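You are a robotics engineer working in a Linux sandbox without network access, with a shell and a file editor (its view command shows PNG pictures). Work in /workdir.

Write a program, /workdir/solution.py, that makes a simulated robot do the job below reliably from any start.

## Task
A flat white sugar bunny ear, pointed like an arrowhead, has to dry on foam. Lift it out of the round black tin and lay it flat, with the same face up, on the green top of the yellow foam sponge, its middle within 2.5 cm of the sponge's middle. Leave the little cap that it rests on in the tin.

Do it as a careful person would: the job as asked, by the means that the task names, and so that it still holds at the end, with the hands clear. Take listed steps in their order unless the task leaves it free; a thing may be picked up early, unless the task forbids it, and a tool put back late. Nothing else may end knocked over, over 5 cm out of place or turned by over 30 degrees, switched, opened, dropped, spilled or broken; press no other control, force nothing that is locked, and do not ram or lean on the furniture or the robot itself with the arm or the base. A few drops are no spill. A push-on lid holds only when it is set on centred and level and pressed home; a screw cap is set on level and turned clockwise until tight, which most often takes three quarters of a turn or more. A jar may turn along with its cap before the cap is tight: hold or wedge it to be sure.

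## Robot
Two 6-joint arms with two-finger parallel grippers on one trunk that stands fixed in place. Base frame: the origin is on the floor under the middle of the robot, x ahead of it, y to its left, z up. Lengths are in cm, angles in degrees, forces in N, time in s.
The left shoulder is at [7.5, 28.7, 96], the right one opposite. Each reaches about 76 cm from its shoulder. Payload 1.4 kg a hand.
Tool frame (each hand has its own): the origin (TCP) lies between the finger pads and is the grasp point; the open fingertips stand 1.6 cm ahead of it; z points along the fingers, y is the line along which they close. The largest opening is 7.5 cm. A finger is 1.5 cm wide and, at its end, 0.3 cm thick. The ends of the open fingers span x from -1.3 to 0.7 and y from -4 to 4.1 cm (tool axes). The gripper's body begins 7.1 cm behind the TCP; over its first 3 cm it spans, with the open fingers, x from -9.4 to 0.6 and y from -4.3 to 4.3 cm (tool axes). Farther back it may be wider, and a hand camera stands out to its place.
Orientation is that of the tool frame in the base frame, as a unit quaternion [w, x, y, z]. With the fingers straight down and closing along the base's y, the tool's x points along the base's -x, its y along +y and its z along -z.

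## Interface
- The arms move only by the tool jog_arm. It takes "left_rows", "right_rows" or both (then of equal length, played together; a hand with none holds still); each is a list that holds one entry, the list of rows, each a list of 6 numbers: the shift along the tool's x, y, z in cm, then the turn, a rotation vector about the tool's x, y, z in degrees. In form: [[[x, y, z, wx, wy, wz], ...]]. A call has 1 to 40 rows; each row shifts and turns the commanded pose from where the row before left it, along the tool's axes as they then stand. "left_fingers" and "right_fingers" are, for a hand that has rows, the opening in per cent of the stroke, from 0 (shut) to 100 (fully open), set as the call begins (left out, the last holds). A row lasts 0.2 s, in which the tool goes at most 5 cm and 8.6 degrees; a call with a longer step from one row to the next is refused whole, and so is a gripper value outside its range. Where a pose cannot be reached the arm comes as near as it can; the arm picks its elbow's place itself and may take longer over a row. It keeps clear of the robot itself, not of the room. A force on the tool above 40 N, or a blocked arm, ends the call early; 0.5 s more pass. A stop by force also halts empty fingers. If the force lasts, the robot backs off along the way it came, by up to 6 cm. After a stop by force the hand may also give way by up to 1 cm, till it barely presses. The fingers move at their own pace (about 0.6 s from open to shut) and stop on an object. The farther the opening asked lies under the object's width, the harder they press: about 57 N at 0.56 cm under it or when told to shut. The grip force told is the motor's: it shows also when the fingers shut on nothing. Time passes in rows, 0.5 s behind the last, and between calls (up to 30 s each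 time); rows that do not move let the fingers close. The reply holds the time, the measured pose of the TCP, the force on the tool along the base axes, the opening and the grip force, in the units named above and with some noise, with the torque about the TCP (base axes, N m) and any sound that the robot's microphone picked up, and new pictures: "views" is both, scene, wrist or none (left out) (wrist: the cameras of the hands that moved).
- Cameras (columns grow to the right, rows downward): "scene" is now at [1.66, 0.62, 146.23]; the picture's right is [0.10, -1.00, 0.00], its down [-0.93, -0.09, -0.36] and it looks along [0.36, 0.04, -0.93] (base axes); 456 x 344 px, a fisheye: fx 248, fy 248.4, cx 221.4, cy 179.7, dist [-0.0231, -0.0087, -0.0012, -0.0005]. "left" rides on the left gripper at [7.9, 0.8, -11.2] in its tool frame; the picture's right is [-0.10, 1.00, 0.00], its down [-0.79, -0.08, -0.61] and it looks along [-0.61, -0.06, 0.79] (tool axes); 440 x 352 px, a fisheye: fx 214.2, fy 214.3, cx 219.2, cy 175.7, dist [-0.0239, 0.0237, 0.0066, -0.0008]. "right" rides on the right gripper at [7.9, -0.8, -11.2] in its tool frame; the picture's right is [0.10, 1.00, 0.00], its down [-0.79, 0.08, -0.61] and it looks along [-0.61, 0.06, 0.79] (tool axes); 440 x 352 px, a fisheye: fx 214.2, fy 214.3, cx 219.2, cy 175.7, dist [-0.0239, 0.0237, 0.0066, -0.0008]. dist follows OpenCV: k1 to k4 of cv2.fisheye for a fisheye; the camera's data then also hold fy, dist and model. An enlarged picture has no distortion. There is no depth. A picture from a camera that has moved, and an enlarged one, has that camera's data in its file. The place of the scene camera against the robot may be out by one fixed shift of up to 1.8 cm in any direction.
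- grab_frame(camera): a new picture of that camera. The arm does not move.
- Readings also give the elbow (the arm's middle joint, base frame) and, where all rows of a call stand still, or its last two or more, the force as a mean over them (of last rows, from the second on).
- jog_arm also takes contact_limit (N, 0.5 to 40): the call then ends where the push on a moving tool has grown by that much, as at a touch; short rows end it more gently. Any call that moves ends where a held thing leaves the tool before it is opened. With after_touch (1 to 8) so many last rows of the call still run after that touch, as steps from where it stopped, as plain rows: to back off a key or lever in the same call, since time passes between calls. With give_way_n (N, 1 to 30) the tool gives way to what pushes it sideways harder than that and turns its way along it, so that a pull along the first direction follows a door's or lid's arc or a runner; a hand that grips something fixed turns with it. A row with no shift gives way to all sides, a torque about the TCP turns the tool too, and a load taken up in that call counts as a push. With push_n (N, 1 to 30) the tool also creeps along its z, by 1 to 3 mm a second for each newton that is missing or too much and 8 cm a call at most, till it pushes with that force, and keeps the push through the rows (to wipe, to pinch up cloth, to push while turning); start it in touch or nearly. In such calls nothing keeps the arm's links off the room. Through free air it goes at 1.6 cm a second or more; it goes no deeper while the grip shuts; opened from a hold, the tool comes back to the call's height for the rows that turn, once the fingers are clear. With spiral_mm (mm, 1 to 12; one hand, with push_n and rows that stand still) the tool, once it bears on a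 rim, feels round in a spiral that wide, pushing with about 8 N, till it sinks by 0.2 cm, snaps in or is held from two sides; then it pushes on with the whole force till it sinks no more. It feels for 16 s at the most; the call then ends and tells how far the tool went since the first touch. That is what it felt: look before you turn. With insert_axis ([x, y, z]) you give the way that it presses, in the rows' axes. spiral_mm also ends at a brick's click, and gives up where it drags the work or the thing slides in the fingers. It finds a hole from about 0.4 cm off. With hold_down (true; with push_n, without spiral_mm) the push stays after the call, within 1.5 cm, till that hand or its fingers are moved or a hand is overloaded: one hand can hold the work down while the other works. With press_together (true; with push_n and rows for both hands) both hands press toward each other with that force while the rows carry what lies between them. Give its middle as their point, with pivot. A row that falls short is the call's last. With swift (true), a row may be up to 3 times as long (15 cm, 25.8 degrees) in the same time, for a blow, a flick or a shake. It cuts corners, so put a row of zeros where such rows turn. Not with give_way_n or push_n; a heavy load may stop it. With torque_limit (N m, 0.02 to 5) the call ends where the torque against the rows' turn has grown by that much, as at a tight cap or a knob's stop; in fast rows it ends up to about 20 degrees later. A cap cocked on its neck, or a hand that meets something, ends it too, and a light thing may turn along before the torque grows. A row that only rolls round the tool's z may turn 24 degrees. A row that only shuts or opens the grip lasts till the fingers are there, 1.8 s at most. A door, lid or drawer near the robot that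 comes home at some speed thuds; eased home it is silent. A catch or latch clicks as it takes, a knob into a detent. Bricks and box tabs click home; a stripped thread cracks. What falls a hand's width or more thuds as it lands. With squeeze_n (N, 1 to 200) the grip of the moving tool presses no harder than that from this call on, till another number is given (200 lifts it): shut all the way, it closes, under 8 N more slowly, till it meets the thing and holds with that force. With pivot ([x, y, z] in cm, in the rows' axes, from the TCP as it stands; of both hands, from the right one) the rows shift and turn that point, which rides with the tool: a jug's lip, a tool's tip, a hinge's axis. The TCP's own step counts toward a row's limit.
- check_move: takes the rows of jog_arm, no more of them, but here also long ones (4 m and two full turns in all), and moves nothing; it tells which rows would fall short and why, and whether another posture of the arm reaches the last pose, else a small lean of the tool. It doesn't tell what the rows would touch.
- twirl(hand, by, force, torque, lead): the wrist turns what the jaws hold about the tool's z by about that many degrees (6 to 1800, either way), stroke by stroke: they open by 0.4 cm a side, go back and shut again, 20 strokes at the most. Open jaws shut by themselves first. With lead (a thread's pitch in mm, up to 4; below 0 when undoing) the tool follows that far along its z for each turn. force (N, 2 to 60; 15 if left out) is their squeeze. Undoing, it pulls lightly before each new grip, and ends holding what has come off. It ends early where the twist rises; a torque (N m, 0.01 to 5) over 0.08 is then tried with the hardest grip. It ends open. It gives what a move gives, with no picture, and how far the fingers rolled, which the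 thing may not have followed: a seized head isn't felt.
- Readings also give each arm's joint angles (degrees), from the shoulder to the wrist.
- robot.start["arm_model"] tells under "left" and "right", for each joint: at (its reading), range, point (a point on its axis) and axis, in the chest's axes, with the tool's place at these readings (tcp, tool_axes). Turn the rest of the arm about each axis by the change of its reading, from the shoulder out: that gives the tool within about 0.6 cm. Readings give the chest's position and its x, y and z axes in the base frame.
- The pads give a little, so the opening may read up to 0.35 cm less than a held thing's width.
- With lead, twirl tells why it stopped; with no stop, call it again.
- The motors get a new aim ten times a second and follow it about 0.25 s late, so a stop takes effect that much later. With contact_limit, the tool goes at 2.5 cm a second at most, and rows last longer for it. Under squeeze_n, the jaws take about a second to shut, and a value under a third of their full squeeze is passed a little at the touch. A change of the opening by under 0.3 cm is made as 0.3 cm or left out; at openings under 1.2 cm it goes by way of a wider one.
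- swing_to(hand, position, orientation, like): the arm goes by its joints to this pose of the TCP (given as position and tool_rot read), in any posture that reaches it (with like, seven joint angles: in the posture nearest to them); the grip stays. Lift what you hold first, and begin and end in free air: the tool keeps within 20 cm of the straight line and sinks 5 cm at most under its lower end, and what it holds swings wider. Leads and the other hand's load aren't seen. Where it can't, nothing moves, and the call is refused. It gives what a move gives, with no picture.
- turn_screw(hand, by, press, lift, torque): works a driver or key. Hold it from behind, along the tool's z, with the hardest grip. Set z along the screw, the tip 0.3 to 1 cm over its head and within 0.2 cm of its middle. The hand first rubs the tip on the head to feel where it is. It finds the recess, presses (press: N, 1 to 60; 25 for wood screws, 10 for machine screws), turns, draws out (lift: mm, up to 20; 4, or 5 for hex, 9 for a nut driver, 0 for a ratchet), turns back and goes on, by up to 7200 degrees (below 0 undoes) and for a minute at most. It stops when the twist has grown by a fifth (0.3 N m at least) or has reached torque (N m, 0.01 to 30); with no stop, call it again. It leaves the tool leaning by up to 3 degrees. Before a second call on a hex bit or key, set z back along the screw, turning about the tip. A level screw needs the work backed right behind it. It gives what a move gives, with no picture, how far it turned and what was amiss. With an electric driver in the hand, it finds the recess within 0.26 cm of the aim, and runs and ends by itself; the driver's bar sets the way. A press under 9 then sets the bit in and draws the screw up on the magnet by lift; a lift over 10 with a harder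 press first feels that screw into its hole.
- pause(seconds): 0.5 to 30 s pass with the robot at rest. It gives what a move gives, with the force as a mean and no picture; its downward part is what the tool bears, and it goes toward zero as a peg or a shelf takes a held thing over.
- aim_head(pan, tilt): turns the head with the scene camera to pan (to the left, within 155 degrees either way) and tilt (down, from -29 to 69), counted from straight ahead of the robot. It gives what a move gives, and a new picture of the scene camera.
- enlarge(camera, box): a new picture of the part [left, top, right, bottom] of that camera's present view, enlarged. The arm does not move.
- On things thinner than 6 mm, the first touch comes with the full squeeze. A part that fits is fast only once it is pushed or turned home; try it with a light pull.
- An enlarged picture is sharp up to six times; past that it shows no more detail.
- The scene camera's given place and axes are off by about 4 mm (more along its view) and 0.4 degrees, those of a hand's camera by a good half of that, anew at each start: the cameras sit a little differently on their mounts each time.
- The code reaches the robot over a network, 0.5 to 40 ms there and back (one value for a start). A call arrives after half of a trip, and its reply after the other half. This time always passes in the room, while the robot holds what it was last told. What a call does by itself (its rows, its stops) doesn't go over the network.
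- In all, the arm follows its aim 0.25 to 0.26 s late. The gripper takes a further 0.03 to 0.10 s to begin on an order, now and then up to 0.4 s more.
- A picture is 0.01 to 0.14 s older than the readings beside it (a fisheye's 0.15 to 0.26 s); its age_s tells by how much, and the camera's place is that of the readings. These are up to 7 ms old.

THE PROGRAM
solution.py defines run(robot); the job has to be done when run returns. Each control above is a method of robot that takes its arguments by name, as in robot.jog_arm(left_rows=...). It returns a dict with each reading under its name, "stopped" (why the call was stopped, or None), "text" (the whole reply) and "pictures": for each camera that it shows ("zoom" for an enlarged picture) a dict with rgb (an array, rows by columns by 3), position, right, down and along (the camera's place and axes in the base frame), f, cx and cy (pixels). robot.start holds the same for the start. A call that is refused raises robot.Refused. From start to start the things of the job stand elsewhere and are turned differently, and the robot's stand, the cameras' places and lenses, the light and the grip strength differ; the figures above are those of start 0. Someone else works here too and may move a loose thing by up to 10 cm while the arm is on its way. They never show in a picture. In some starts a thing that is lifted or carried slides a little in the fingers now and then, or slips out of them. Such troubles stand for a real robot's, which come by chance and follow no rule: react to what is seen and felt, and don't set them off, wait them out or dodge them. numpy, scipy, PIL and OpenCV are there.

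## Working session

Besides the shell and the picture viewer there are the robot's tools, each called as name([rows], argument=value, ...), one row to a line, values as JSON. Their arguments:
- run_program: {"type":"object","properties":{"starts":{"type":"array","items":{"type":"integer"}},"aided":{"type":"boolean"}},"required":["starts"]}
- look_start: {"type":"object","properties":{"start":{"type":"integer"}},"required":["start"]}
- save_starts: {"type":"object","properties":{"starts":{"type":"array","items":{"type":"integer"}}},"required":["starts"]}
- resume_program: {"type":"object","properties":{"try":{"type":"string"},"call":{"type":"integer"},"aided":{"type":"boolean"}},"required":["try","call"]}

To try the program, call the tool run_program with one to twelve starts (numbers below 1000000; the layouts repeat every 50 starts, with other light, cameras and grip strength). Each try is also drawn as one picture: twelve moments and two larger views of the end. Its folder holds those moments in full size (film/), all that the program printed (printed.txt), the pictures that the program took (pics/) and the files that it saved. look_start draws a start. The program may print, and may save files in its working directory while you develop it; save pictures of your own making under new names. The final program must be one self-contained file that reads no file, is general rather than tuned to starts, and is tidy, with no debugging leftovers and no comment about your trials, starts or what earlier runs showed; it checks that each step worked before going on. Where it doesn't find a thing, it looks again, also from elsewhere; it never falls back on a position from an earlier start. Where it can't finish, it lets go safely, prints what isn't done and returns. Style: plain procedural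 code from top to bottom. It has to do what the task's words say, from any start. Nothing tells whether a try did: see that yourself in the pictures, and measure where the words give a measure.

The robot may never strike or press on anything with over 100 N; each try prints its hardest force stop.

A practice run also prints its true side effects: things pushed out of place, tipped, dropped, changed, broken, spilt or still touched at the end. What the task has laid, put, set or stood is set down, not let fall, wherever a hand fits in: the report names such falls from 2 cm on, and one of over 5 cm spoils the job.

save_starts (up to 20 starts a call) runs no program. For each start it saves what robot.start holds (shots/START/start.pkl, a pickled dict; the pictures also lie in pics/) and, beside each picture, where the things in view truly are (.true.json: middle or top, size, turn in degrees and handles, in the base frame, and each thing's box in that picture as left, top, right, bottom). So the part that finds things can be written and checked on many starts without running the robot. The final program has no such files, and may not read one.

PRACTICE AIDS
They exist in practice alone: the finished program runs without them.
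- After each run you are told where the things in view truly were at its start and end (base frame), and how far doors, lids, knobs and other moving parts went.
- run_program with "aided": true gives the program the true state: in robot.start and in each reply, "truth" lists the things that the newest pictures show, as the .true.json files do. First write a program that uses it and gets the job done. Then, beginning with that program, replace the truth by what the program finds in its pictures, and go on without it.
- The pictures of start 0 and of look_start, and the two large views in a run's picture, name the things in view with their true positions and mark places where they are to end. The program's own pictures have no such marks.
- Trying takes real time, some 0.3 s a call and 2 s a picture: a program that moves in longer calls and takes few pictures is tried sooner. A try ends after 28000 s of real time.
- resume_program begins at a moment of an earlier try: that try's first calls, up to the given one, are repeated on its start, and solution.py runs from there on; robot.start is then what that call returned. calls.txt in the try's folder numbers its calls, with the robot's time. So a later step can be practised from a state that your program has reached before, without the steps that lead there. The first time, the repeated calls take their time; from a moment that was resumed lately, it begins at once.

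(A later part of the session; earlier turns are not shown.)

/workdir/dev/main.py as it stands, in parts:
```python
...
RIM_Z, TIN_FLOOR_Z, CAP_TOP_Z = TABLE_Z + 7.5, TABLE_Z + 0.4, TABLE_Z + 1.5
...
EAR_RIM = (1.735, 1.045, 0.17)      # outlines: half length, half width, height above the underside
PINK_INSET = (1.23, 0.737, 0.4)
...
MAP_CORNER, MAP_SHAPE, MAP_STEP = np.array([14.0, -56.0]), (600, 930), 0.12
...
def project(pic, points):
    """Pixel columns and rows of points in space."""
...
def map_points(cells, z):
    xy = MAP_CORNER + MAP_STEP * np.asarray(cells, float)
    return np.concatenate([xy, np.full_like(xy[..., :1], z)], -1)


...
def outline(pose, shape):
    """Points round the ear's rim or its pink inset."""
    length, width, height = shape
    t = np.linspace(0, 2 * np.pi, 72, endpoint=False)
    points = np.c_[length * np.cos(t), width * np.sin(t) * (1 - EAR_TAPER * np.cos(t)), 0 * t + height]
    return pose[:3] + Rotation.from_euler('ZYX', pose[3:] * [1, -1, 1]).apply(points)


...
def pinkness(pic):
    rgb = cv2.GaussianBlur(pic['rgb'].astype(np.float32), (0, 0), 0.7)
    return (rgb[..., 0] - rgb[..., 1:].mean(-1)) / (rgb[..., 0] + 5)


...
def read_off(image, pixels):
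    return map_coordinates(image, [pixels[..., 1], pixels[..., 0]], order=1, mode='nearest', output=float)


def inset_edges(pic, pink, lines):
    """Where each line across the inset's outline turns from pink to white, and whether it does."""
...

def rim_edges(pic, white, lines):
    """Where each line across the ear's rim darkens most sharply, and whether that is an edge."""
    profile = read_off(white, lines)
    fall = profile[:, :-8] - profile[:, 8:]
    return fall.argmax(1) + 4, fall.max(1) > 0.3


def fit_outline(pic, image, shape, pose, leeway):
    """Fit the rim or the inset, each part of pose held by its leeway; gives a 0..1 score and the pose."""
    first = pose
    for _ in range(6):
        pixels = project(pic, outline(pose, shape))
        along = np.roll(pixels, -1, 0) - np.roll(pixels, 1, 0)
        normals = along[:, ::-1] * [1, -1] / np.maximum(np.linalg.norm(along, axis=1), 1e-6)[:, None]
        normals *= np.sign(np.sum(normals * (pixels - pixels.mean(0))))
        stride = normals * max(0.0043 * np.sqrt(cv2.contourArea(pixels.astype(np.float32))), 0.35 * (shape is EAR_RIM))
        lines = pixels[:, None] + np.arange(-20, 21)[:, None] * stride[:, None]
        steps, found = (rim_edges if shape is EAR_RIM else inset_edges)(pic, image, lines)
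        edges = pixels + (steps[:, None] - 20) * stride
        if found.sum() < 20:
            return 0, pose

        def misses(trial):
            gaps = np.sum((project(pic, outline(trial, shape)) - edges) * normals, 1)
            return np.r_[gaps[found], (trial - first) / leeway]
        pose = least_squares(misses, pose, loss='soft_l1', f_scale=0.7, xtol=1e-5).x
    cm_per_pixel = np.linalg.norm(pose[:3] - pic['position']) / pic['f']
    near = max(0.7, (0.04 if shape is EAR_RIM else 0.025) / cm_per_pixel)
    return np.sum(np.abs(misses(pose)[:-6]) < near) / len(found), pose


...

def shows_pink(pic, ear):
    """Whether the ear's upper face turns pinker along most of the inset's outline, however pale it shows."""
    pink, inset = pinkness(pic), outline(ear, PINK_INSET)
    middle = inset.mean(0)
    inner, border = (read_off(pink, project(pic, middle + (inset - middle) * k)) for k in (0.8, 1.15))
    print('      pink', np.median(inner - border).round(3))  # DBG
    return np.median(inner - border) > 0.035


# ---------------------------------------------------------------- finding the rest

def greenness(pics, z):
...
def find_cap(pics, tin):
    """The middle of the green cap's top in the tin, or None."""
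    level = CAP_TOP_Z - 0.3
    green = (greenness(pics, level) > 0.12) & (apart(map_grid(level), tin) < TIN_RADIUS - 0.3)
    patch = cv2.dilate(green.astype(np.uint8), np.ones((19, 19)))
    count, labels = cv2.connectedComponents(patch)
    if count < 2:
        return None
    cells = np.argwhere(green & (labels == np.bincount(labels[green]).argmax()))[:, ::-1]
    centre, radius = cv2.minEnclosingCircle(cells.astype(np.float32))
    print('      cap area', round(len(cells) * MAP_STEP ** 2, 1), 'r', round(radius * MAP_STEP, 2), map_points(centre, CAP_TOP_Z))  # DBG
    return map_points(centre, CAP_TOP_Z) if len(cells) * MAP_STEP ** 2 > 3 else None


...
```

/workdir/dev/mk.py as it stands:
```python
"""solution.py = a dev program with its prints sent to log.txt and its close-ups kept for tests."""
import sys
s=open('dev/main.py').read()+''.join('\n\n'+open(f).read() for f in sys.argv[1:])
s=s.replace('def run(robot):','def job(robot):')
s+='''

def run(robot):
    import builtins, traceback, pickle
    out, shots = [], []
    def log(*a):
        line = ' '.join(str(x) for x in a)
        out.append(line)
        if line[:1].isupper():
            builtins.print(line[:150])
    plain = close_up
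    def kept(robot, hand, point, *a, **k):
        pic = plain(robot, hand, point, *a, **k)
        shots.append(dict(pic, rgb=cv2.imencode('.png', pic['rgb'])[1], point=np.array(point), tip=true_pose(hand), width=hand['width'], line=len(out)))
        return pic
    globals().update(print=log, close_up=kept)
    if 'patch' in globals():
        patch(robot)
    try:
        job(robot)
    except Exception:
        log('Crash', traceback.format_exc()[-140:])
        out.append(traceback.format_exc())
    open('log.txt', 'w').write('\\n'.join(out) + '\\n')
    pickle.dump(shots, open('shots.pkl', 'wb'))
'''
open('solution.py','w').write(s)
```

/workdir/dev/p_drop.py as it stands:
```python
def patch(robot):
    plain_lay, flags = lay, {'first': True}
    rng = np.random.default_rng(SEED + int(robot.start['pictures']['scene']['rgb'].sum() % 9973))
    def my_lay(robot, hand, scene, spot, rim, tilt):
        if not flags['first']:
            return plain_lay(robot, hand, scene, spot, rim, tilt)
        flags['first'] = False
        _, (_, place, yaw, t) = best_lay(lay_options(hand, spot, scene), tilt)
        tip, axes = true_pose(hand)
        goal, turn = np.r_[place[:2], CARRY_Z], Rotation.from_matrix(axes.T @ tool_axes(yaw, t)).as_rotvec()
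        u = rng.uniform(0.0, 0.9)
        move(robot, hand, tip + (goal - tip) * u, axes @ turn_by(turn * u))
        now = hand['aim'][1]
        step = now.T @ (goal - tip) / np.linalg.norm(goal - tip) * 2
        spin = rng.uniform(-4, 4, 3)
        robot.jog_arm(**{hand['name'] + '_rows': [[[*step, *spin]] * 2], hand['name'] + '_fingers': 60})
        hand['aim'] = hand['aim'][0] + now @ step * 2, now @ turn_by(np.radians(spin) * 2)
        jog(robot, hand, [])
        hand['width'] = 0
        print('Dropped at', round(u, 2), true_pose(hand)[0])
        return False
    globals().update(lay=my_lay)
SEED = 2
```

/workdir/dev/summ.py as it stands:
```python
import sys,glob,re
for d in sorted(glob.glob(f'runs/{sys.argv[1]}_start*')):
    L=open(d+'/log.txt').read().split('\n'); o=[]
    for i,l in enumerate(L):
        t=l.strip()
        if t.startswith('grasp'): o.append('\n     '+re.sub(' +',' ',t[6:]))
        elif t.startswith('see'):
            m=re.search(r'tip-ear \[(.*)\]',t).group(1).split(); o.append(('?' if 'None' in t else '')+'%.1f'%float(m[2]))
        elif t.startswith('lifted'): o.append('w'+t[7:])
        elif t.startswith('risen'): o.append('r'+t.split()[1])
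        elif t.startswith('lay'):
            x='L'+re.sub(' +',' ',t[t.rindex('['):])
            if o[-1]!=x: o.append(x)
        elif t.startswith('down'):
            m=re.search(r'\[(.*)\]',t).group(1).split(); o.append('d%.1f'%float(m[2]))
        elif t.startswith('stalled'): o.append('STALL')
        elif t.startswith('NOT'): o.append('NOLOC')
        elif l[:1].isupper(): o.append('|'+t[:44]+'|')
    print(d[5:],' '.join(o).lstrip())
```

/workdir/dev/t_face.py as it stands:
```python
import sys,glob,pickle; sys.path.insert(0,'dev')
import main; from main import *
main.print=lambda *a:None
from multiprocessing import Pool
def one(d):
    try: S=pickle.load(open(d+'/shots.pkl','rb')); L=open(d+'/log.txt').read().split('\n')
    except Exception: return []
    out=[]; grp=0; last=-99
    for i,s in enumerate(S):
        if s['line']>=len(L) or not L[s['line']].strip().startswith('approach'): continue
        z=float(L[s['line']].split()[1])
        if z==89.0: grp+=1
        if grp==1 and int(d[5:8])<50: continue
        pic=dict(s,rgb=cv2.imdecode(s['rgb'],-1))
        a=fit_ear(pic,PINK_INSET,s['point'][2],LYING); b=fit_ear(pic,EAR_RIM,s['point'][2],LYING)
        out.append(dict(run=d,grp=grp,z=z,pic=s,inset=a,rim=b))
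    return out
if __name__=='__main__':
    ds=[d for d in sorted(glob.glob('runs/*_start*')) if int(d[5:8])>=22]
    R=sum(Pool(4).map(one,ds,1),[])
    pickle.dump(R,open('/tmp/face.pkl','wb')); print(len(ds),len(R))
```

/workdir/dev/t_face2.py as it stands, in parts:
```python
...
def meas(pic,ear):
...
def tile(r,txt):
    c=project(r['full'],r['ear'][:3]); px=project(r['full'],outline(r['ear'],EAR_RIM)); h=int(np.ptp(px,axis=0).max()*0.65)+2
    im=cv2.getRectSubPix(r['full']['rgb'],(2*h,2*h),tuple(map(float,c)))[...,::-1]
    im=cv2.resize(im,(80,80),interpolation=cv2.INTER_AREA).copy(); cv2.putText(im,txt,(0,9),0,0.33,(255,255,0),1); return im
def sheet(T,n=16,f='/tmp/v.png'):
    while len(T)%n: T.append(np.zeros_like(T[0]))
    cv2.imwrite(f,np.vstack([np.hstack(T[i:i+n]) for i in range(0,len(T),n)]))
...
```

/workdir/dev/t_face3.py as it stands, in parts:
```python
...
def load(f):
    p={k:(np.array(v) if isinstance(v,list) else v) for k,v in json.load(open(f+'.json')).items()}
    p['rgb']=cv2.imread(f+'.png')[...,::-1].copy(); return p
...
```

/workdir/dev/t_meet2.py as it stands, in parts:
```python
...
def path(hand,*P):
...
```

run_program(starts=[605,615,702,708,710,711,713,716,718,721,724,725])

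```text
start 605: the program ran to its end; ended at 70 s after 57 calls; force stops 0; side effects: none; picture: runs/056_start605/film.png
truly, at the start (base frame, cm): sugar bunny ear middle [55.5, -12.0, 77.7], turned 0.0 degrees; sponge middle [50.3, 22.9, 77.6]; cake tin middle [55.5, -12.0, 79.7], turned -90.0 degrees
truly, at the end (base frame, cm): sugar bunny ear middle [50.1, 22.7, 79.4], turned -35.0 degrees; sponge middle [50.2, 22.8, 77.6]
truly, parts that move: golden syrup bottle flip lid turns from 0 (shut) to 150 (open) degrees: -0 at the start, -0 to -0 on the way, -0 at the end
Done: the ear lies pink face up on the sponge, 0.1 cm from its middle.

start 615: the program ran to its end; ended at 73 s after 55 calls; force stops 0; side effects: none; picture: runs/056_start615/film.png
truly, at the start (base frame, cm): sugar bunny ear middle [51.0, -23.6, 77.7], turned 0.0 degrees; sponge middle [55.3, 2.7, 77.6]; cake tin middle [51.0, -23.6, 79.7], turned -90.0 degrees; lid middle [51.0, -23.6, 76.9], turned -90.0 degrees; ramekin middle [67.5, -21.1, 78.3], turned -90.0 degrees
truly, at the end (base frame, cm): sugar bunny ear middle [55.6, 3.0, 79.4], turned -55.0 degrees; sponge middle [55.3, 2.7, 77.6]; cake tin middle [51.0, -23.6, 79.7], turned -90.0 degrees; lid middle [50.5, -23.6, 76.9], turned -91.0 degrees
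truly, parts that move: golden syrup bottle flip lid turns from 0 (shut) to 150 (open) degrees: -0 at the start, -0 to -0 on the way, -0 at the end
Done: the ear lies pink face up on the sponge, 0.7 cm from its middle.

start 702: the program ran to its end; ended at 69 s after 50 calls; force stops 0; side effects: none; picture: runs/056_start702/film.png
truly, at the start (base frame, cm): sugar bunny ear middle [38.6, -7.0, 77.7], turned 0.0 degrees; sponge middle [40.8, 19.5, 77.6]; cake tin middle [38.6, -7.0, 79.7], turned -90.0 degrees; lid middle [38.6, -7.0, 76.9], turned -90.0 degrees; ramekin middle [55.1, -4.5, 78.3], turned -90.0 degrees; golden syrup bottle flip lid middle [65.6, -10.0, 93.1], turned to -0.0 degrees (shut 0.0, open 150.0); golden syrup bottle middle [65.6, -10.0, 84.3], turned -70.0 degrees; tub lid middle [59.1, 16.5, 76.4], turned -90.0 degrees; plain cupcake in a yellow case middle [66.7, -25.1, 80.2]
truly, at the end (base frame, cm): sugar bunny ear middle [40.5, 19.6, 79.4], turned 74.0 degrees; sponge middle [40.8, 19.5, 77.6]
truly, parts that move: golden syrup bottle flip lid turns from 0 (shut) to 150 (open) degrees: -0 at the start, -0 to -0 on the way, -0 at the end
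Done: the ear lies pink face up on the sponge, 0.3 cm from its middle.

start 708: the program ran to its end; ended at 72 s after 58 calls; force stops 0; side effects: none; picture: runs/056_start708/film.png
truly, at the start (base frame, cm): sugar bunny ear middle [51.0, -2.5, 77.7], turned 0.0 degrees; sponge middle [53.5, 23.0, 77.6]; cake tin middle [51.0, -2.5, 79.7], turned -90.0 degrees; lid middle [51.0, -2.5, 76.9], turned -90.0 degrees
truly, at the end (base frame, cm): sugar bunny ear middle [53.3, 23.0, 79.4], turned 83.0 degrees; sponge middle [53.5, 23.0, 77.6]
truly, parts that move: golden syrup bottle flip lid turns from 0 (shut) to 150 (open) degrees: -0 at the start, -0 to -0 on the way, -0 at the end
Done: the ear lies pink face up on the sponge, 0.1 cm from its middle.

start 710: the program ran to its end; ended at 68 s after 51 calls; force stops 0; side effects: none; picture: runs/056_start710/film.png
truly, at the start (base frame, cm): sugar bunny ear middle [51.0, -12.1, 77.7], turned 0.0 degrees; sponge middle [47.8, 10.8, 77.6]; cake tin middle [51.0, -12.1, 79.7], turned -90.0 degrees; lid middle [51.0, -12.1, 76.9], turned -90.0 degrees
truly, at the end (base frame, cm): sugar bunny ear middle [47.9, 10.8, 79.4], turned -45.0 degrees; sponge middle [47.6, 10.8, 77.6]
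truly, parts that move: golden syrup bottle flip lid turns from 0 (shut) to 150 (open) degrees: -0 at the start, -0 to -0 on the way, -0 at the end
Done: the ear lies pink face up on the sponge, 0.4 cm from its middle.

start 711: the program ran to its end; ended at 92 s after 62 calls; force stops 0; side effects: none; picture: runs/056_start711/film.png
truly, at the start (base frame, cm): sugar bunny ear middle [41.8, -7.0, 77.7], turned 0.0 degrees; sponge middle [50.9, 24.8, 77.6]; cake tin middle [41.8, -7.0, 79.7], turned -90.0 degrees; tub lid middle [62.3, 16.5, 76.4], turned -90.0 degrees; lid middle [41.8, -7.0, 76.9], turned -90.0 degrees
truly, at the end (base frame, cm): sugar bunny ear middle [50.9, 24.7, 79.4], turned 82.0 degrees; sponge middle [50.9, 24.8, 77.6]
truly, parts that move: golden syrup bottle flip lid turns from 0 (shut) to 150 (open) degrees: -0 at the start, -0 to -0 on the way, -0 at the end
Done: the ear lies pink face up on the sponge, 0.3 cm from its middle.

start 713: the program ran to its end; ended at 72 s after 51 calls; force stops 0; side effects: none; picture: runs/056_start713/film.png
truly, at the start (base frame, cm): sugar bunny ear middle [51.0, -12.5, 77.7], turned 0.0 degrees; sponge middle [53.7, 3.6, 77.6]; cake tin middle [51.0, -12.5, 79.7], turned -90.0 degrees; lid middle [51.0, -12.5, 76.9], turned -90.0 degrees; ramekin middle [67.5, -10.0, 78.3], turned -90.0 degrees
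truly, at the end (base frame, cm): sugar bunny ear middle [53.5, 3.5, 79.4], turned -41.0 degrees; sponge middle [53.5, 3.5, 77.6]
truly, parts that move: golden syrup bottle flip lid turns from 0 (shut) to 150 (open) degrees: -0 at the start, -0 to -0 on the way, -0 at the end
Done: the ear lies pink face up on the sponge, 0.2 cm from its middle.

start 716: the program ran to its end; ended at 67 s after 50 calls; force stops 0; side effects: none; picture: runs/056_start716/film.png
truly, at the start (base frame, cm): sugar bunny ear middle [46.0, -15.7, 77.7], turned 0.0 degrees; sponge middle [38.4, 2.1, 77.6]; cake tin middle [46.0, -15.7, 79.7], turned -90.0 degrees; ramekin middle [62.5, -13.2, 78.3], turned -90.0 degrees; golden syrup bottle flip lid middle [73.0, -18.7, 93.1], turned to -0.0 degrees (shut 0.0, open 150.0); golden syrup bottle middle [73.0, -18.7, 84.3], turned -70.0 degrees
truly, at the end (base frame, cm): sugar bunny ear middle [38.2, 1.9, 79.4], turned -48.0 degrees; sponge middle [38.4, 2.1, 77.6]; cake tin middle [46.0, -15.7, 79.7], turned -90.0 degrees; lid middle [45.4, -15.8, 76.9], turned -93.0 degrees
truly, parts that move: golden syrup bottle flip lid turns from 0 (shut) to 150 (open) degrees: -0 at the start, -0 to -0 on the way, -0 at the end
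Done: the ear lies pink face up on the sponge, 0.2 cm from its middle.

start 718: the program ran to its end; ended at 71 s after 50 calls; force stops 0; side effects: none; picture: runs/056_start718/film.png
truly, at the start (base frame, cm): sugar bunny ear middle [49.1, -12.0, 77.7], turned 0.0 degrees; sponge middle [43.0, 18.8, 77.6]; cake tin middle [49.1, -12.0, 79.7], turned -90.0 degrees; lid middle [49.1, -12.0, 76.9], turned -90.0 degrees; tub lid middle [69.6, 11.5, 76.4], turned -90.0 degrees
truly, at the end (base frame, cm): sugar bunny ear middle [43.2, 19.0, 79.4], turned -35.0 degrees; sponge middle [42.9, 18.7, 77.6]
truly, parts that move: golden syrup bottle flip lid turns from 0 (shut) to 150 (open) degrees: -0 at the start, -0 to -0 on the way, -0 at the end
Done: the ear lies pink face up on the sponge, 0.7 cm from its middle.

start 721: the program ran to its end; ended at 67 s after 50 calls; force stops 0; side effects: none; picture: runs/056_start721/film.png
truly, at the start (base frame, cm): sugar bunny ear middle [48.2, -17.0, 77.7], turned 0.0 degrees; sponge middle [48.5, 9.7, 77.6]; cake tin middle [48.2, -17.0, 79.7], turned -90.0 degrees; lid middle [48.2, -17.0, 76.9], turned -90.0 degrees
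truly, at the end (base frame, cm): sugar bunny ear middle [48.4, 9.6, 79.4], turned -47.0 degrees; sponge middle [48.5, 9.7, 77.6]; cake tin middle [48.2, -17.0, 79.7], turned -90.0 degrees; lid middle [47.8, -17.0, 76.9], turned -91.0 degrees
truly, parts that move: golden syrup bottle flip lid turns from 0 (shut) to 150 (open) degrees: -0 at the start, -0 to -0 on the way, -0 at the end
Done: the ear lies pink face up on the sponge, 0.1 cm from its middle.

start 724: the program ran to its end; ended at 68 s after 50 calls; force stops 0; side effects: none; picture: runs/056_start724/film.png
truly, at the start (base frame, cm): sugar bunny ear middle [51.0, -7.1, 77.7], turned 0.0 degrees; sponge middle [52.4, 13.2, 77.6]; cake tin middle [51.0, -7.1, 79.7], turned -90.0 degrees; ramekin middle [67.5, -4.6, 78.3], turned -90.0 degrees
truly, at the end (base frame, cm): sugar bunny ear middle [52.5, 13.3, 79.4], turned -62.0 degrees; sponge middle [52.4, 13.2, 77.6]
truly, parts that move: golden syrup bottle flip lid turns from 0 (shut) to 150 (open) degrees: -0 at the start, -0 to -0 on the way, -0 at the end
Done: the ear lies pink face up on the sponge, 0.4 cm from its middle.

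start 725: the program ran to its end; ended at 68 s after 50 calls; force stops 0; side effects: none; picture: runs/056_start725/film.png
truly, at the start (base frame, cm): sugar bunny ear middle [40.0, -12.0, 77.7], turned 0.0 degrees; sponge middle [35.5, 9.0, 77.6]; cake tin middle [40.0, -12.0, 79.7], turned -90.0 degrees; lid middle [40.0, -12.0, 76.9], turned -90.0 degrees; ramekin middle [56.5, -9.5, 78.3], turned -90.0 degrees; tub lid middle [60.5, 11.5, 76.4], turned -90.0 degrees; golden syrup bottle flip lid middle [67.0, -15.0, 93.1], turned to -0.0 degrees (shut 0.0, open 150.0); golden syrup bottle middle [67.0, -15.0, 84.3], turned -70.0 degrees
truly, at the end (base frame, cm): sugar bunny ear middle [35.6, 8.9, 79.4], turned -36.0 degrees; sponge middle [35.5, 8.9, 77.6]; cake tin middle [40.0, -12.0, 79.7], turned -90.0 degrees; lid middle [39.6, -12.1, 76.9], turned -92.0 degrees; candy eye middle [64.8, 49.2, 76.5], turned -90.0 degrees
truly, parts that move: golden syrup bottle flip lid turns from 0 (shut) to 150 (open) degrees: -0 at the start, -0 to -0 on the way, -0 at the end
Done: the ear lies pink face up on the sponge, 0.2 cm from its middle.
```

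```bash
cd /workdir; python dev/summ.py 056 | cut -c1-230; grep -v "tin score\|cap area" runs/056_start711/log.txt | cut -c1-150 | head -60
```

```text
056_start605 right 5.31 [90. 25. -5.] slack 3.3 0.8 0.4 0.1 0.0 -0.3 -0.6 -0.8 w3.39 r3.39 L[50.81 56. ] d1.7 d1.0 d1.0 d0.9 d0.1 |Done: the ear lies pink face up on the spong|
056_start615 right 1.33 [90. 20. 0.] slack 8.3 0.8 0.5 -0.1 -0.5 -0.8 -0.9 w3.4 r3.4 L[34.12 29. ] d2.0 d1.6 d1.1 d0.7 d0.4 |Done: the ear lies pink face up on the spong|
056_start702 left 0.76 [270. 20. 0.] slack 7.2 1.0 -0.1 -0.7 -0.9 w3.42 r3.42 L[-16.59 20. ] d2.1 d1.3 d0.7 d0.5 |Done: the ear lies pink face up on the spong|
056_start708 left 1.82 [270. 20. 5.] slack 2.4 0.3 0.4 0.2 0.1 -0.3 -0.3 -0.7 -0.7 w3.39 r3.39 L[-7.2 20. ] d2.0 d1.4 d0.8 d0.5 |Done: the ear lies pink face up on the spong|
056_start710 right 1.61 [90. 22.5 0. ] slack 6.4 1.0 -0.1 -0.6 -0.9 w3.42 r3.42 L[45.19 29. ] d2.1 d1.7 d0.9 d0.7 d0.2 |Done: the ear lies pink face up on the spong|
056_start711 left 0.99 [270. 22.5 0. ] slack 6.3 0.6 -0.0 -0.7 -0.7 w3.4 r3.4 L[-7.74 23. ] d2.1 d1.2 d0.8 d0.4 
     left 0.23 [180. 10. 0.] slack 8.0 |Done: the ear lies pink face up on the spong|
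056_start713 right 1.97 [90. 22.5 0. ] slack 6.6 0.8 -0.1 -0.6 -0.9 w3.43 r3.43 L[49.4 29. ] d2.2 d1.2 d0.7 d0.6 d0.3 |Done: the ear lies pink face up on the spong|
056_start716 right 0.62 [90. 17.5 0. ] slack 11.9 0.9 -0.2 -0.5 -0.7 w3.38 r3.38 L[44.27 17. ] d2.0 d1.2 d0.6 d0.5 |Done: the ear lies pink face up on the spong|
056_start718 right 1.83 [90. 22.5 0. ] slack 7.4 0.8 0.0 -0.7 -0.9 w3.41 r3.41 L[53.36 35. ] d2.2 d1.7 d1.1 d0.5 |Done: the ear lies pink face up on the spong|
056_start721 right 1.11 [90. 22.5 0. ] slack 11.8 0.9 -0.1 -0.7 -1.0 w3.42 r3.42 L[43.28 32. ] d2.0 d1.3 d0.7 d0.5 |Done: the ear lies pink face up on the spong|
056_start724 right 2.27 [90. 22.5 0. ] slack 6.2 0.8 -0.1 -0.6 -0.9 w3.39 r3.39 L[27.12 38. ] d1.7 d1.6 d0.8 d0.5 |Done: the ear lies pink face up on the spong|
056_start725 right 0.63 [90. 17.5 0. ] slack 16.2 1.1 -0.1 -0.6 -0.8 w3.39 r3.39 L[53.29 20. ] d2.1 d1.3 d0.7 d0.5 |Done: the ear lies pink face up on the spong|
      ear scores [0.74 0.68 0.29 0.93 0.99 0.  ]
      pink 0.085
   scene tin [40.88 -8.24 83.5 ] sponge [50.38 23.97 79.2   1.19] ear [41.36 -8.   77.5   6.26  0.    0.  ] True
      located left 456 [-0.99 -0.85  0.54] [ 0.07  1.21 -1.27] tip [ 25.38  44.65 100.51]
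      located right 107 [-1.59 -1.93  0.68] [-0.88 -2.42  3.19] tip [ 26.19 -48.11 100.66]
   plan [50.38 23.97 79.2   1.19] [1.19 6.43]
      tips left 0 68 [0.29 0.15 1.97]
      located left 132 [-0.06 -0.65  0.02] [-1.46  1.8  -1.45] tip [42.5  -6.3  88.69]
   approach 89.0 [41.42 -7.92 77.84  6.28 -0.   -0.05] 1.0
      pink 0.079
   grasp left 0.99 [270.   22.5   0. ] slack 6.3
   approach 88.0 [41.34 -8.07 77.57  6.28 -0.   -0.06] 1.0
      pink 0.095
   approach 83.5 [41.33 -8.04 77.45  6.28  0.   -0.08] 1.0
      pink 0.06
   approach 80.5 [41.27 -8.2  77.19  6.28 -0.    0.01] 0.93
      pink 0.15
      see [41.3  -7.91 77.73  6.27 -0.    0.  ] 1.0 w 4.8 tip-ear [0.11 0.53 0.57]
      see [41.31 -7.95 77.73  6.28 -0.   -0.  ] 1.0 w 4.8 tip-ear [ 0.09  0.42 -0.03]
      see [41.34 -7.95 77.74  6.29  0.   -0.  ] 1.0 w 4.8 tip-ear [-0.09  0.47 -0.71]
      see [41.22 -7.94 77.74  6.28 -0.   -0.  ] 1.0 w 3.4 tip-ear [ 0.01  0.46 -0.71]
   lifted 3.4
   risen 3.4 [41.09 -7.21 85.83]
   lay 0.06 [50.38 23.97 79.2 ] [-7.74 23.  ]
      located left 862 [-0.59 -0.93  0.28] [-0.75  1.44 -0.78] tip [49.08 23.39 86.75]
      sponge [50.34 24.11 79.2   1.18] w 3.4
   lay 0.06 [50.38 23.97 79.2 ] [-7.74 23.  ]
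      located left 708 [-0.56 -0.99  0.27] [-0.74  1.42 -0.76] tip [50.09 23.84 82.15]
      sponge [50.22 24.15 79.2   1.18] w 3.4
      down [ 0.09 -0.04  2.07] 3.4
      down [0.1  0.05 1.24] 3.4
      down [0.12 0.03 0.82] 3.4
      down [0.15 0.01 0.42] 3.4
      ear scores [0.49 0.5  0.   0.71 0.97 0.86]
      pink 0.031
   scene tin [40.88 -8.24 83.5 ] sponge [50.32 24.   79.2   1.19] ear [50.57 24.05 79.2   7.74  0.    0.  ] False
      located left 463 [-1.05 -0.81  0.45] [ 0.08  1.2  -1.38] tip [26.94 45.97 99.65]
      located right 103 [-1.63 -1.97  0.63] [-1.02 -2.48  3.22] tip [ 27.04 -46.18 100.14]
   plan [50.32 24.   79.2   1.19] [0.32  inf]
      located left 854 [-0.02 -0.44  0.56] [-0.52  1.45 -1.45] tip [51.48 24.99 89.19]
   approach 89.0 [50.55 23.96 79.34  7.72 -0.04 -0.  ] 1.0
      pink 0.037
   grasp left 0.23 [180.  10.   0.] slack 8.0
   approach 88.0 [50.55 23.99 79.26  7.72 -0.06 -0.  ] 1.0
      pink 0.015
   approach 85.2 [50.54 24.01 79.14  7.72 -0.05 -0.  ] 1.0
      pink 0.019
   approach 82.2 [50.52 24.04 79.19  7.72 -0.06 -0.  ] 1.0
      pink 0.036
Done: the ear lies pink face up on the sponge, 0.3 cm from its middle.
```

```bash
cd /workdir; cat > /tmp/t.py <<'E'
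import sys; sys.path.insert(0,'dev')
from t_face2 import *
import t_face
X=[]
for r in t_face.one('runs/056_start711'):
    sc,e=r['inset'] if r['inset'][0]>=0.6 else r['rim']
    r['ear']=e; r['full']=dict(r['pic'],rgb=cv2.imdecode(r['pic']['rgb'],-1)); r['m']=meas(r['full'],e); X.append(r)
H=pickle.load(open('/tmp/face3.pkl','rb'))
for r in H: r['m']=meas(r['full'],r['ear'])
def sat(r):
    inset=outline(r['ear'],PINK_INSET); mid=inset.mean(0)
    f=lambda c,k: read_off(r['full']['rgb'][...,c].astype(float),project(r['full'],mid+(inset-mid)*k))
    return [np.median(f(c,k)) for k in (0.8,1.15) for c in (0,1,2)]
for n,S in (('711',X),('hand',V),('head',H)):
    print(n)
    for r in sorted(S,key=lambda r:r['m']['pkmed']):
        s=sat(r)
        if s[4]>245 and r['m']['pkmed']<0.06: print(r['run'][5:], '%.3f'%r['m']['pkmed'],'%.3f'%r['m']['pk75'],'%.3f'%r['m']['mag75'],np.round(s).astype(int))
sheet([tile(r,'%.3f'%r['m']['pkmed']) for r in X],8)
E
python /tmp/t.py
```

```text
711
056_start711 0.015 0.051 -0.008 [255 254 247 255 255 255]
056_start711 0.019 0.061 0.001 [255 254 246 255 255 255]
056_start711 0.036 0.079 -0.002 [255 254 235 255 255 255]
056_start711 0.037 0.085 0.006 [255 254 235 255 255 255]
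056_start711 0.060 0.077 -0.020 [255 253 228 255 255 254]
hand
052_start407 -0.020 -0.026 0.037 [255 254 229 255 250 218]
052_start407 -0.015 -0.011 0.069 [255 255 244 255 254 237]
053_start405 -0.015 -0.020 -0.019 [255 251 213 255 247 209]
052_start407 -0.015 0.075 0.040 [254 254 235 253 253 232]
052_start407 -0.011 -0.010 0.035 [255 255 240 255 254 234]
052_start407 -0.010 0.005 0.033 [254 254 245 254 254 241]
052_start407 -0.009 0.022 0.026 [255 254 252 254 254 248]
052_start405 -0.009 -0.000 0.053 [255 255 248 255 255 244]
052_start424 -0.007 0.002 0.040 [255 255 230 255 255 229]
052_start424 -0.006 0.007 0.031 [254 254 225 255 254 223]
053_start428 -0.006 -0.001 0.001 [255 250 214 255 248 212]
053_start401 -0.005 -0.008 0.002 [255 250 228 255 249 225]
046_start4 -0.005 0.040 0.002 [254 252 215 254 252 216]
052_start418 -0.005 -0.008 0.021 [255 255 240 255 255 237]
052_start418 -0.005 -0.003 0.018 [255 252 241 255 252 239]
052_start418 -0.004 -0.002 0.017 [255 250 241 255 251 238]
053_start428 -0.004 0.010 0.002 [255 248 214 255 248 213]
052_start424 -0.003 0.004 -0.001 [255 253 223 255 252 222]
037_start206 -0.003 -0.001 0.004 [253 248 218 253 247 216]
036_start77 -0.003 -0.003 0.011 [255 255 227 255 255 225]
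036_start12 -0.002 0.099 0.032 [254 253 225 254 253 223]
052_start424 -0.002 -0.004 0.024 [255 255 245 255 255 243]
052_start413 -0.002 0.001 0.014 [252 252 232 252 252 231]
052_start413 -0.002 0.000 0.011 [255 254 243 255 255 243]
052_start405 -0.002 -0.002 0.006 [255 255 255 255 255 254]
036_start77 -0.002 -0.002 0.008 [255 254 254 255 255 254]
037_start206 -0.002 0.000 0.003 [251 246 215 250 245 214]
052_start424 -0.002 -0.000 -0.002 [255 251 213 255 251 213]
052_start407 -0.001 -0.000 0.002 [255 255 254 254 254 254]
052_start413 -0.001 0.001 0.010 [253 253 236 253 253 235]
052_start424 -0.001 0.006 -0.000 [255 254 224 255 254 224]
052_start424 -0.001 0.003 0.014 [255 255 231 255 255 231]
052_start405 -0.001 -0.001 0.003 [255 255 255 255 255 255]
052_start405 -0.001 -0.004 0.007 [255 255 255 255 255 254]
052_start424 -0.001 0.003 0.013 [255 255 232 255 255 231]
052_start405 -0.001 0.004 0.013 [255 255 247 255 255 247]
052_start405 -0.001 0.004 0.010 [255 255 245 255 255 245]
052_start405 -0.001 0.002 0.002 [255 255 255 255 255 255]
052_start424 -0.001 0.005 0.001 [255 254 224 255 254 223]
052_start424 -0.001 0.004 0.001 [255 248 218 255 248 218]
052_start405 -0.000 0.000 0.001 [255 255 255 255 255 255]
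052_start405 0.000 0.000 0.001 [255 255 255 255 255 255]
052_start405 0.000 0.000 0.001 [255 255 255 255 255 255]
052_start405 0.000 0.059 0.000 [255 255 255 255 255 255]
052_start405 0.001 0.127 0.000 [255 255 254 255 255 254]
036_start77 0.001 0.005 0.004 [255 246 210 255 247 211]
052_start424 0.001 0.003 0.002 [255 249 208 255 250 208]
053_start405 0.003 0.071 -0.017 [254 248 208 254 253 213]
055_start615 0.028 0.059 -0.030 [254 254 239 255 255 255]
053_start422 0.046 0.105 0.001 [255 254 230 255 255 255]
055_start615 0.047 0.099 -0.017 [255 253 230 255 255 255]
055_start605 0.054 0.110 0.026 [255 252 229 255 255 255]
055_start605 0.056 0.110 0.025 [255 252 229 255 255 255]
055_start605 0.056 0.111 0.027 [255 251 229 255 255 255]
head
052_start424 -0.025 -0.037 -0.006 [255 255 223 255 249 218]
052_start400 -0.014 -0.016 0.019 [255 254 236 255 253 221]
052_start424 -0.013 -0.020 -0.048 [255 254 218 255 252 218]
052_start418 -0.012 -0.021 0.007 [255 255 254 255 254 248]
051_start301 -0.010 -0.014 0.009 [255 255 255 255 255 252]
052_start407 -0.007 -0.005 0.009 [255 255 244 254 253 243]
052_start424 -0.001 -0.002 -0.022 [255 255 220 255 254 220]
052_start424 -0.001 0.004 0.024 [255 255 232 255 255 230]
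052_start405 0.002 0.006 0.039 [246 250 243 245 249 238]
052_start400 0.003 0.006 0.022 [254 255 253 255 255 253]
036_start54 0.005 0.009 -0.023 [255 255 227 255 255 227]
039_start226 0.008 0.024 0.015 [254 254 248 255 255 250]
036_start54 0.017 0.045 0.006 [253 244 206 252 246 219]
034_start5 0.040 0.095 0.060 [253 247 229 254 253 242]
033_start55 0.041 0.098 0.067 [245 241 226 252 251 243]
039_start255 0.050 0.102 0.058 [252 247 228 255 255 250]
037_start209 0.055 0.109 0.097 [252 245 227 255 255 249]
043_start255 0.055 0.109 0.082 [251 243 226 255 254 245]
042_start255 0.056 0.100 0.076 [251 244 228 255 253 244]
053_start422 0.057 0.064 0.055 [248 229 203 255 251 237]
041_start255 0.057 0.105 0.081 [250 244 226 255 254 243]
053_start422 0.058 0.121 0.080 [251 239 215 255 255 243]
040_start255 0.060 0.101 0.074 [251 245 227 254 253 245]
```

View /tmp/v.png

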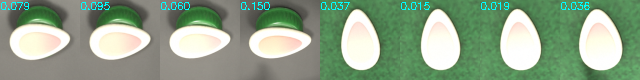

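```bash
cd /workdir; python - <<'E'
s=open('dev/main.py').read()
def rep(a,b):
    global s
    assert s.count(a)==1,(s.count(a),a)
    s=s.replace(a,b)
i=s.index('def shows_pink'); j=s.index('# ---------------------------------------------------------------- finding the rest')
s=s[:i]+'''def shows_pink(pic, ear):
    """Whether the ear's upper face turns pinker along most of the inset's outline; glare leaves only a trace."""
    pink, inset = pinkness(pic), outline(ear, PINK_INSET)
    middle = inset.mean(0)
    inner, border = (project(pic, middle + (inset - middle) * k) for k in (0.8, 1.15))
    glare = np.median(read_off(pic['rgb'].min(-1), border)) > 252
    print('      pink', np.median(read_off(pink, inner) - read_off(pink, border)).round(3), glare)  # DBG
    return np.median(read_off(pink, inner) - read_off(pink, border)) > (0.01 if glare else 0.035)


'''+s[j:]
rep('''    centre, radius = cv2.minEnclosingCircle(cells.astype(np.float32))
    print('      cap area', round(len(cells) * MAP_STEP ** 2, 1), 'r', round(radius * MAP_STEP, 2), map_points(centre, CAP_TOP_Z))  # DBG
''','''    centre, _ = cv2.minEnclosingCircle(cells.astype(np.float32))
''')
rep("def rim_edges(pic, white, lines):","def rim_edges(white, lines):")
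rep("        steps, found = (rim_edges if shape is EAR_RIM else inset_edges)(pic, image, lines)\n",
    "        steps, found = rim_edges(image, lines) if shape is EAR_RIM else inset_edges(pic, image, lines)\n")
rep('''        stride = normals * max(0.0043 * np.sqrt(cv2.contourArea(pixels.astype(np.float32))), 0.35 * (shape is EAR_RIM))
''','''        extent = np.sqrt(cv2.contourArea(pixels.astype(np.float32)))
        stride = normals * max(0.0043 * extent, 0.35 if shape is EAR_RIM else 0)
''')
open('dev/main.py','w').write(s)
E
sed -i 's/^SEED = 2/SEED = 3/' dev/p_drop.py; python dev/mk.py dev/p_drop.py
```

```text
(no output)
```

run_program(starts=[711,605,615,800,802,804,807,809,812,816,821,827])

```text
start 711: the program ran to its end; ended at 340 s after 244 calls; force stops 1, the hardest at 40 N; side effects: none; picture: runs/057_start711/film.png
truly, at the start (base frame, cm): sugar bunny ear middle [41.8, -7.0, 77.7], turned 0.0 degrees; sponge middle [50.9, 24.8, 77.6]; cake tin middle [41.8, -7.0, 79.7], turned -90.0 degrees; tub lid middle [62.3, 16.5, 76.4], turned -90.0 degrees; lid middle [41.8, -7.0, 76.9], turned -90.0 degrees
truly, at the end (base frame, cm): sugar bunny ear middle [51.3, 25.0, 79.4], turned 139.0 degrees; sponge middle [50.8, 24.7, 77.6]
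truly, parts that move: golden syrup bottle flip lid turns from 0 (shut) to 150 (open) degrees: -0 at the start, -0 to -0 on the way, -0 at the end
Dropped at 0.51 [47.11 12.63 86.02]
The left hand stopped early: stopped in row 8 (left hand): the arm was blocked (hand on something outside); the commanded pose is now the measured one
The left hand stopped early: stopped in row 2 (left hand): the force on the tool passed its limit at 40 N (the readings are from after the stop); the 
The fingers did not close on the ear alone.
The left hand stopped early: stopped in row 3 (left hand): the held thing left the tool; the commanded pose is now the measured one
Done: the ear lies pink face up on the sponge, 0.8 cm from its middle.

start 605: the program ran to its end; ended at 119 s after 93 calls; force stops 0; side effects: none; picture: runs/057_start605/film.png
truly, at the start (base frame, cm): sugar bunny ear middle [55.5, -12.0, 77.7], turned 0.0 degrees; sponge middle [50.3, 22.9, 77.6]; cake tin middle [55.5, -12.0, 79.7], turned -90.0 degrees
truly, at the end (base frame, cm): sugar bunny ear middle [50.8, 24.2, 79.4], turned 57.0 degrees; sponge middle [50.2, 22.8, 77.6]
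truly, parts that move: golden syrup bottle flip lid turns from 0 (shut) to 150 (open) degrees: -0 at the start, -0 to -0 on the way, -0 at the end
Dropped at 0.04 [52.64 -7.75 85.73]
Done: the ear lies pink face up on the sponge, 1.6 cm from its middle.

start 615: the program ran to its end; ended at 252 s after 176 calls; force stops 0; side effects: milk/cap was pushed out of place; picture: runs/057_start615/film.png
truly, at the start (base frame, cm): sugar bunny ear middle [51.0, -23.6, 77.7], turned 0.0 degrees; sponge middle [55.3, 2.7, 77.6]; cake tin middle [51.0, -23.6, 79.7], turned -90.0 degrees; lid middle [51.0, -23.6, 76.9], turned -90.0 degrees; ramekin middle [67.5, -21.1, 78.3], turned -90.0 degrees
truly, at the end (base frame, cm): sugar bunny ear middle [54.9, 2.3, 79.4], turned -56.0 degrees; sponge middle [55.0, 2.4, 77.6]; cake tin middle [51.0, -23.6, 79.7], turned -90.0 degrees
truly, parts that move: golden syrup bottle flip lid turns from 0 (shut) to 150 (open) degrees: -0 at the start, -0 to -0 on the way, -0 at the end; turntable platter turns from 0 (shut) to 360 (open) degrees: 0 at the start, 0 to 0 on the way, 0 at the end
Dropped at 0.03 [ 51.   -19.25  86.45]
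The fingers did not close on the ear alone.
The right hand stopped early: stopped in row 13 (right hand): the held thing left the tool; the commanded pose is now the measured one
Done: the ear lies pink face up on the sponge, 0.4 cm from its middle.
Not confirmed: the cap could not be seen in the tin.

start 800: the program ran to its end; ended at 160 s after 99 calls; force stops 0; side effects: ear tipped; ear on the floor; ear was dropped, not set down; picture: runs/057_start800/film.png
truly, at the start (base frame, cm): sugar bunny ear middle [51.0, -15.0, 77.7], turned 0.0 degrees; sponge middle [48.7, 18.1, 77.6]; cake tin middle [51.0, -15.0, 79.7], turned -90.0 degrees
truly, at the end (base frame, cm): sugar bunny ear middle [41.6, 27.3, 0.2], turned 145.0 degrees; sponge middle [48.7, 18.1, 77.6]
truly, parts that move: golden syrup bottle flip lid turns from 0 (shut) to 150 (open) degrees: -0 at the start, -0 to -0 on the way, -0 at the end
Dropped at 0.08 [50.81 -9.11 87.05]
The right hand stopped early: stopped in row 10 (right hand): the held thing left the tool; the commanded pose is now the measured one
The left hand stopped early: out of reach
Not done: the ear, the tin or the sponge could not be found.

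start 802: the program ran to its end; ended at 114 s after 82 calls; force stops 0; side effects: ear was dropped, not set down; picture: runs/057_start802/film.png
truly, at the start (base frame, cm): sugar bunny ear middle [38.6, -7.0, 77.7], turned 0.0 degrees; sponge middle [40.8, 19.5, 77.6]; cake tin middle [38.6, -7.0, 79.7], turned -90.0 degrees; lid middle [38.6, -7.0, 76.9], turned -90.0 degrees; ramekin middle [55.1, -4.5, 78.3], turned -90.0 degrees; golden syrup bottle middle [65.6, -10.0, 84.3], turned -70.0 degrees; tub lid middle [59.1, 16.5, 76.4], turned -90.0 degrees; plain cupcake in a yellow case middle [66.7, -25.1, 80.2]
truly, at the end (base frame, cm): sugar bunny ear middle [40.8, 19.4, 79.4], turned -9.0 degrees; sponge middle [40.5, 19.7, 77.6]
truly, parts that move: golden syrup bottle flip lid turns from 0 (shut) to 150 (open) degrees: -0 at the start, -0 to -0 on the way, -0 at the end
Dropped at 0.9 [39.99 19.72 86.78]
Done: the ear lies pink face up on the sponge, 0.5 cm from its middle.

start 804: the program ran to its end; ended at 119 s after 94 calls; force stops 0; side effects: ear was dropped, not set down; picture: runs/057_start804/film.png
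truly, at the start (base frame, cm): sugar bunny ear middle [56.0, -16.9, 77.7], turned 0.0 degrees; sponge middle [58.5, 0.0, 77.6]; cake tin middle [56.0, -16.9, 79.7], turned -90.0 degrees
truly, at the end (base frame, cm): sugar bunny ear middle [57.9, -0.1, 79.4], turned -31.0 degrees; sponge middle [57.9, 0.3, 77.6]
truly, parts that move: golden syrup bottle flip lid turns from 0 (shut) to 150 (open) degrees: -0 at the start, -0 to -0 on the way, -0 at the end
Dropped at 0.88 [58.88 -2.3  87.47]
Done: the ear lies pink face up on the sponge, 0.4 cm from its middle.

start 807: the program ran to its end; ended at 282 s after 198 calls; force stops 0; side effects: none; picture: runs/057_start807/film.png
truly, at the start (base frame, cm): sugar bunny ear middle [51.0, -12.9, 77.7], turned 0.0 degrees; sponge middle [59.5, 20.4, 77.6]; cake tin middle [51.0, -12.9, 79.7], turned -90.0 degrees; lid middle [51.0, -12.9, 76.9], turned -90.0 degrees
truly, at the end (base frame, cm): sugar bunny ear middle [58.8, 20.0, 79.4], turned 129.0 degrees; sponge middle [59.5, 20.4, 77.6]
truly, parts that move: golden syrup bottle flip lid turns from 0 (shut) to 150 (open) degrees: -0 at the start, -0 to -0 on the way, -0 at the end
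Dropped at 0.51 [54.38  7.88 85.87]
The fingers did not close on the ear alone.
The left hand stopped early: out of reach
Done: the ear lies pink face up on the sponge, 0.5 cm from its middle.

start 809: the program ran to its end; ended at 195 s after 129 calls; force stops 0; side effects: none; picture: runs/057_start809/film.png
truly, at the start (base frame, cm): sugar bunny ear middle [46.4, -7.0, 77.7], turned 0.0 degrees; sponge middle [45.7, 27.3, 77.6]; cake tin middle [46.4, -7.0, 79.7], turned -90.0 degrees; lid middle [46.4, -7.0, 76.9], turned -90.0 degrees; tub lid middle [66.9, 16.5, 76.4], turned -90.0 degrees
truly, at the end (base frame, cm): sugar bunny ear middle [45.4, 27.5, 79.4], turned -104.0 degrees; sponge middle [45.7, 27.3, 77.6]
truly, parts that move: golden syrup bottle flip lid turns from 0 (shut) to 150 (open) degrees: -0 at the start, -0 to -0 on the way, -0 at the end
Dropped at 0.08 [46.65  1.06 85.71]
Done: the ear lies pink face up on the sponge, 0.4 cm from its middle.

start 812: the program ran to its end; ended at 152 s after 111 calls; force stops 0; side effects: none; picture: runs/057_start812/film.png
truly, at the start (base frame, cm): sugar bunny ear middle [50.4, -12.0, 77.7], turned 0.0 degrees; sponge middle [51.9, 22.1, 77.6]; cake tin middle [50.4, -12.0, 79.7], turned -90.0 degrees; lid middle [50.4, -12.0, 76.9], turned -90.0 degrees
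truly, at the end (base frame, cm): sugar bunny ear middle [51.9, 22.1, 79.4], turned 98.0 degrees; sponge middle [51.9, 22.1, 77.6]
truly, parts that move: golden syrup bottle flip lid turns from 0 (shut) to 150 (open) degrees: -0 at the start, -0 to -0 on the way, -0 at the end
Dropped at 0.1 [50.16 -4.89 86.6 ]
Done: the ear lies pink face up on the sponge, 0.2 cm from its middle.

start 816: the program ran to its end; ended at 221 s after 160 calls; force stops 0; side effects: none; picture: runs/057_start816/film.png
truly, at the start (base frame, cm): sugar bunny ear middle [46.0, -15.7, 77.7], turned 0.0 degrees; sponge middle [38.4, 2.1, 77.6]; cake tin middle [46.0, -15.7, 79.7], turned -90.0 degrees; lid middle [46.0, -15.7, 76.9], turned -90.0 degrees; tub lid middle [66.5, 7.8, 76.4], turned -90.0 degrees; ramekin middle [62.5, -13.2, 78.3], turned -90.0 degrees
truly, at the end (base frame, cm): sugar bunny ear middle [38.2, 2.1, 79.4], turned 144.0 degrees; sponge middle [38.4, 2.1, 77.6]; cake tin middle [46.0, -15.7, 79.7], turned -90.0 degrees; lid middle [45.5, -15.7, 76.9], turned -92.0 degrees
truly, parts that move: golden syrup bottle flip lid turns from 0 (shut) to 150 (open) degrees: -0 at the start, -0 to -0 on the way, -0 at the end; turntable platter turns from 0 (shut) to 360 (open) degrees: 0 at the start, 0 to 0 on the way, 0 at the end
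Dropped at 0.34 [43.21 -6.25 86.91]
Done: the ear lies pink face up on the sponge, 0.2 cm from its middle.

start 821: the program ran to its end; ended at 274 s after 187 calls; force stops 0; side effects: none; picture: runs/057_start821/film.png
truly, at the start (base frame, cm): sugar bunny ear middle [48.2, -17.0, 77.7], turned 0.0 degrees; sponge middle [48.5, 9.7, 77.6]; cake tin middle [48.2, -17.0, 79.7], turned -90.0 degrees; lid middle [48.2, -17.0, 76.9], turned -90.0 degrees; tub lid middle [68.7, 6.5, 76.4], turned -90.0 degrees
truly, at the end (base frame, cm): sugar bunny ear middle [48.1, 9.9, 79.4], turned -16.0 degrees; sponge middle [48.6, 9.7, 77.6]; cake tin middle [47.7, -17.1, 79.7], turned -91.0 degrees; lid middle [47.5, -17.1, 76.9], turned -93.0 degrees
truly, parts that move: golden syrup bottle flip lid turns from 0 (shut) to 150 (open) degrees: -0 at the start, -0 to -0 on the way, -0 at the end
Dropped at 0.02 [ 47.18 -12.05  86.94]
The right hand stopped early: stopped in row 6 (right hand): the held thing left the tool; the commanded pose is now the measured one
Done: the ear lies pink face up on the sponge, 0.3 cm from its middle.

start 827: the program ran to its end; ended at 249 s after 185 calls; force stops 0; side effects: ear tipped; ear was dropped, not set down; picture: runs/057_start827/film.png
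truly, at the start (base frame, cm): sugar bunny ear middle [49.4, -7.0, 77.7], turned 0.0 degrees; sponge middle [49.9, 10.3, 77.6]; cake tin middle [49.4, -7.0, 79.7], turned -90.0 degrees; ramekin middle [65.9, -4.5, 78.3], turned -90.0 degrees
truly, at the end (base frame, cm): sugar bunny ear middle [51.8, 8.5, 76.2], turned 70.0 degrees; sponge middle [48.4, 12.1, 77.6]
truly, parts that move: golden syrup bottle flip lid turns from 0 (shut) to 150 (open) degrees: -0 at the start, -0 to -0 on the way, -0 at the end
Dropped at 0.75 [50.72 11.24 87.58]
The fingers did not close on the ear alone.
The ear is not where it was seen.
The ear is not where it was seen.
The ear is not where it was seen.
The ear is not where it was seen.
The ear is not where it was seen.
Not done: the ear has not been laid face up on the middle of the sponge.
```

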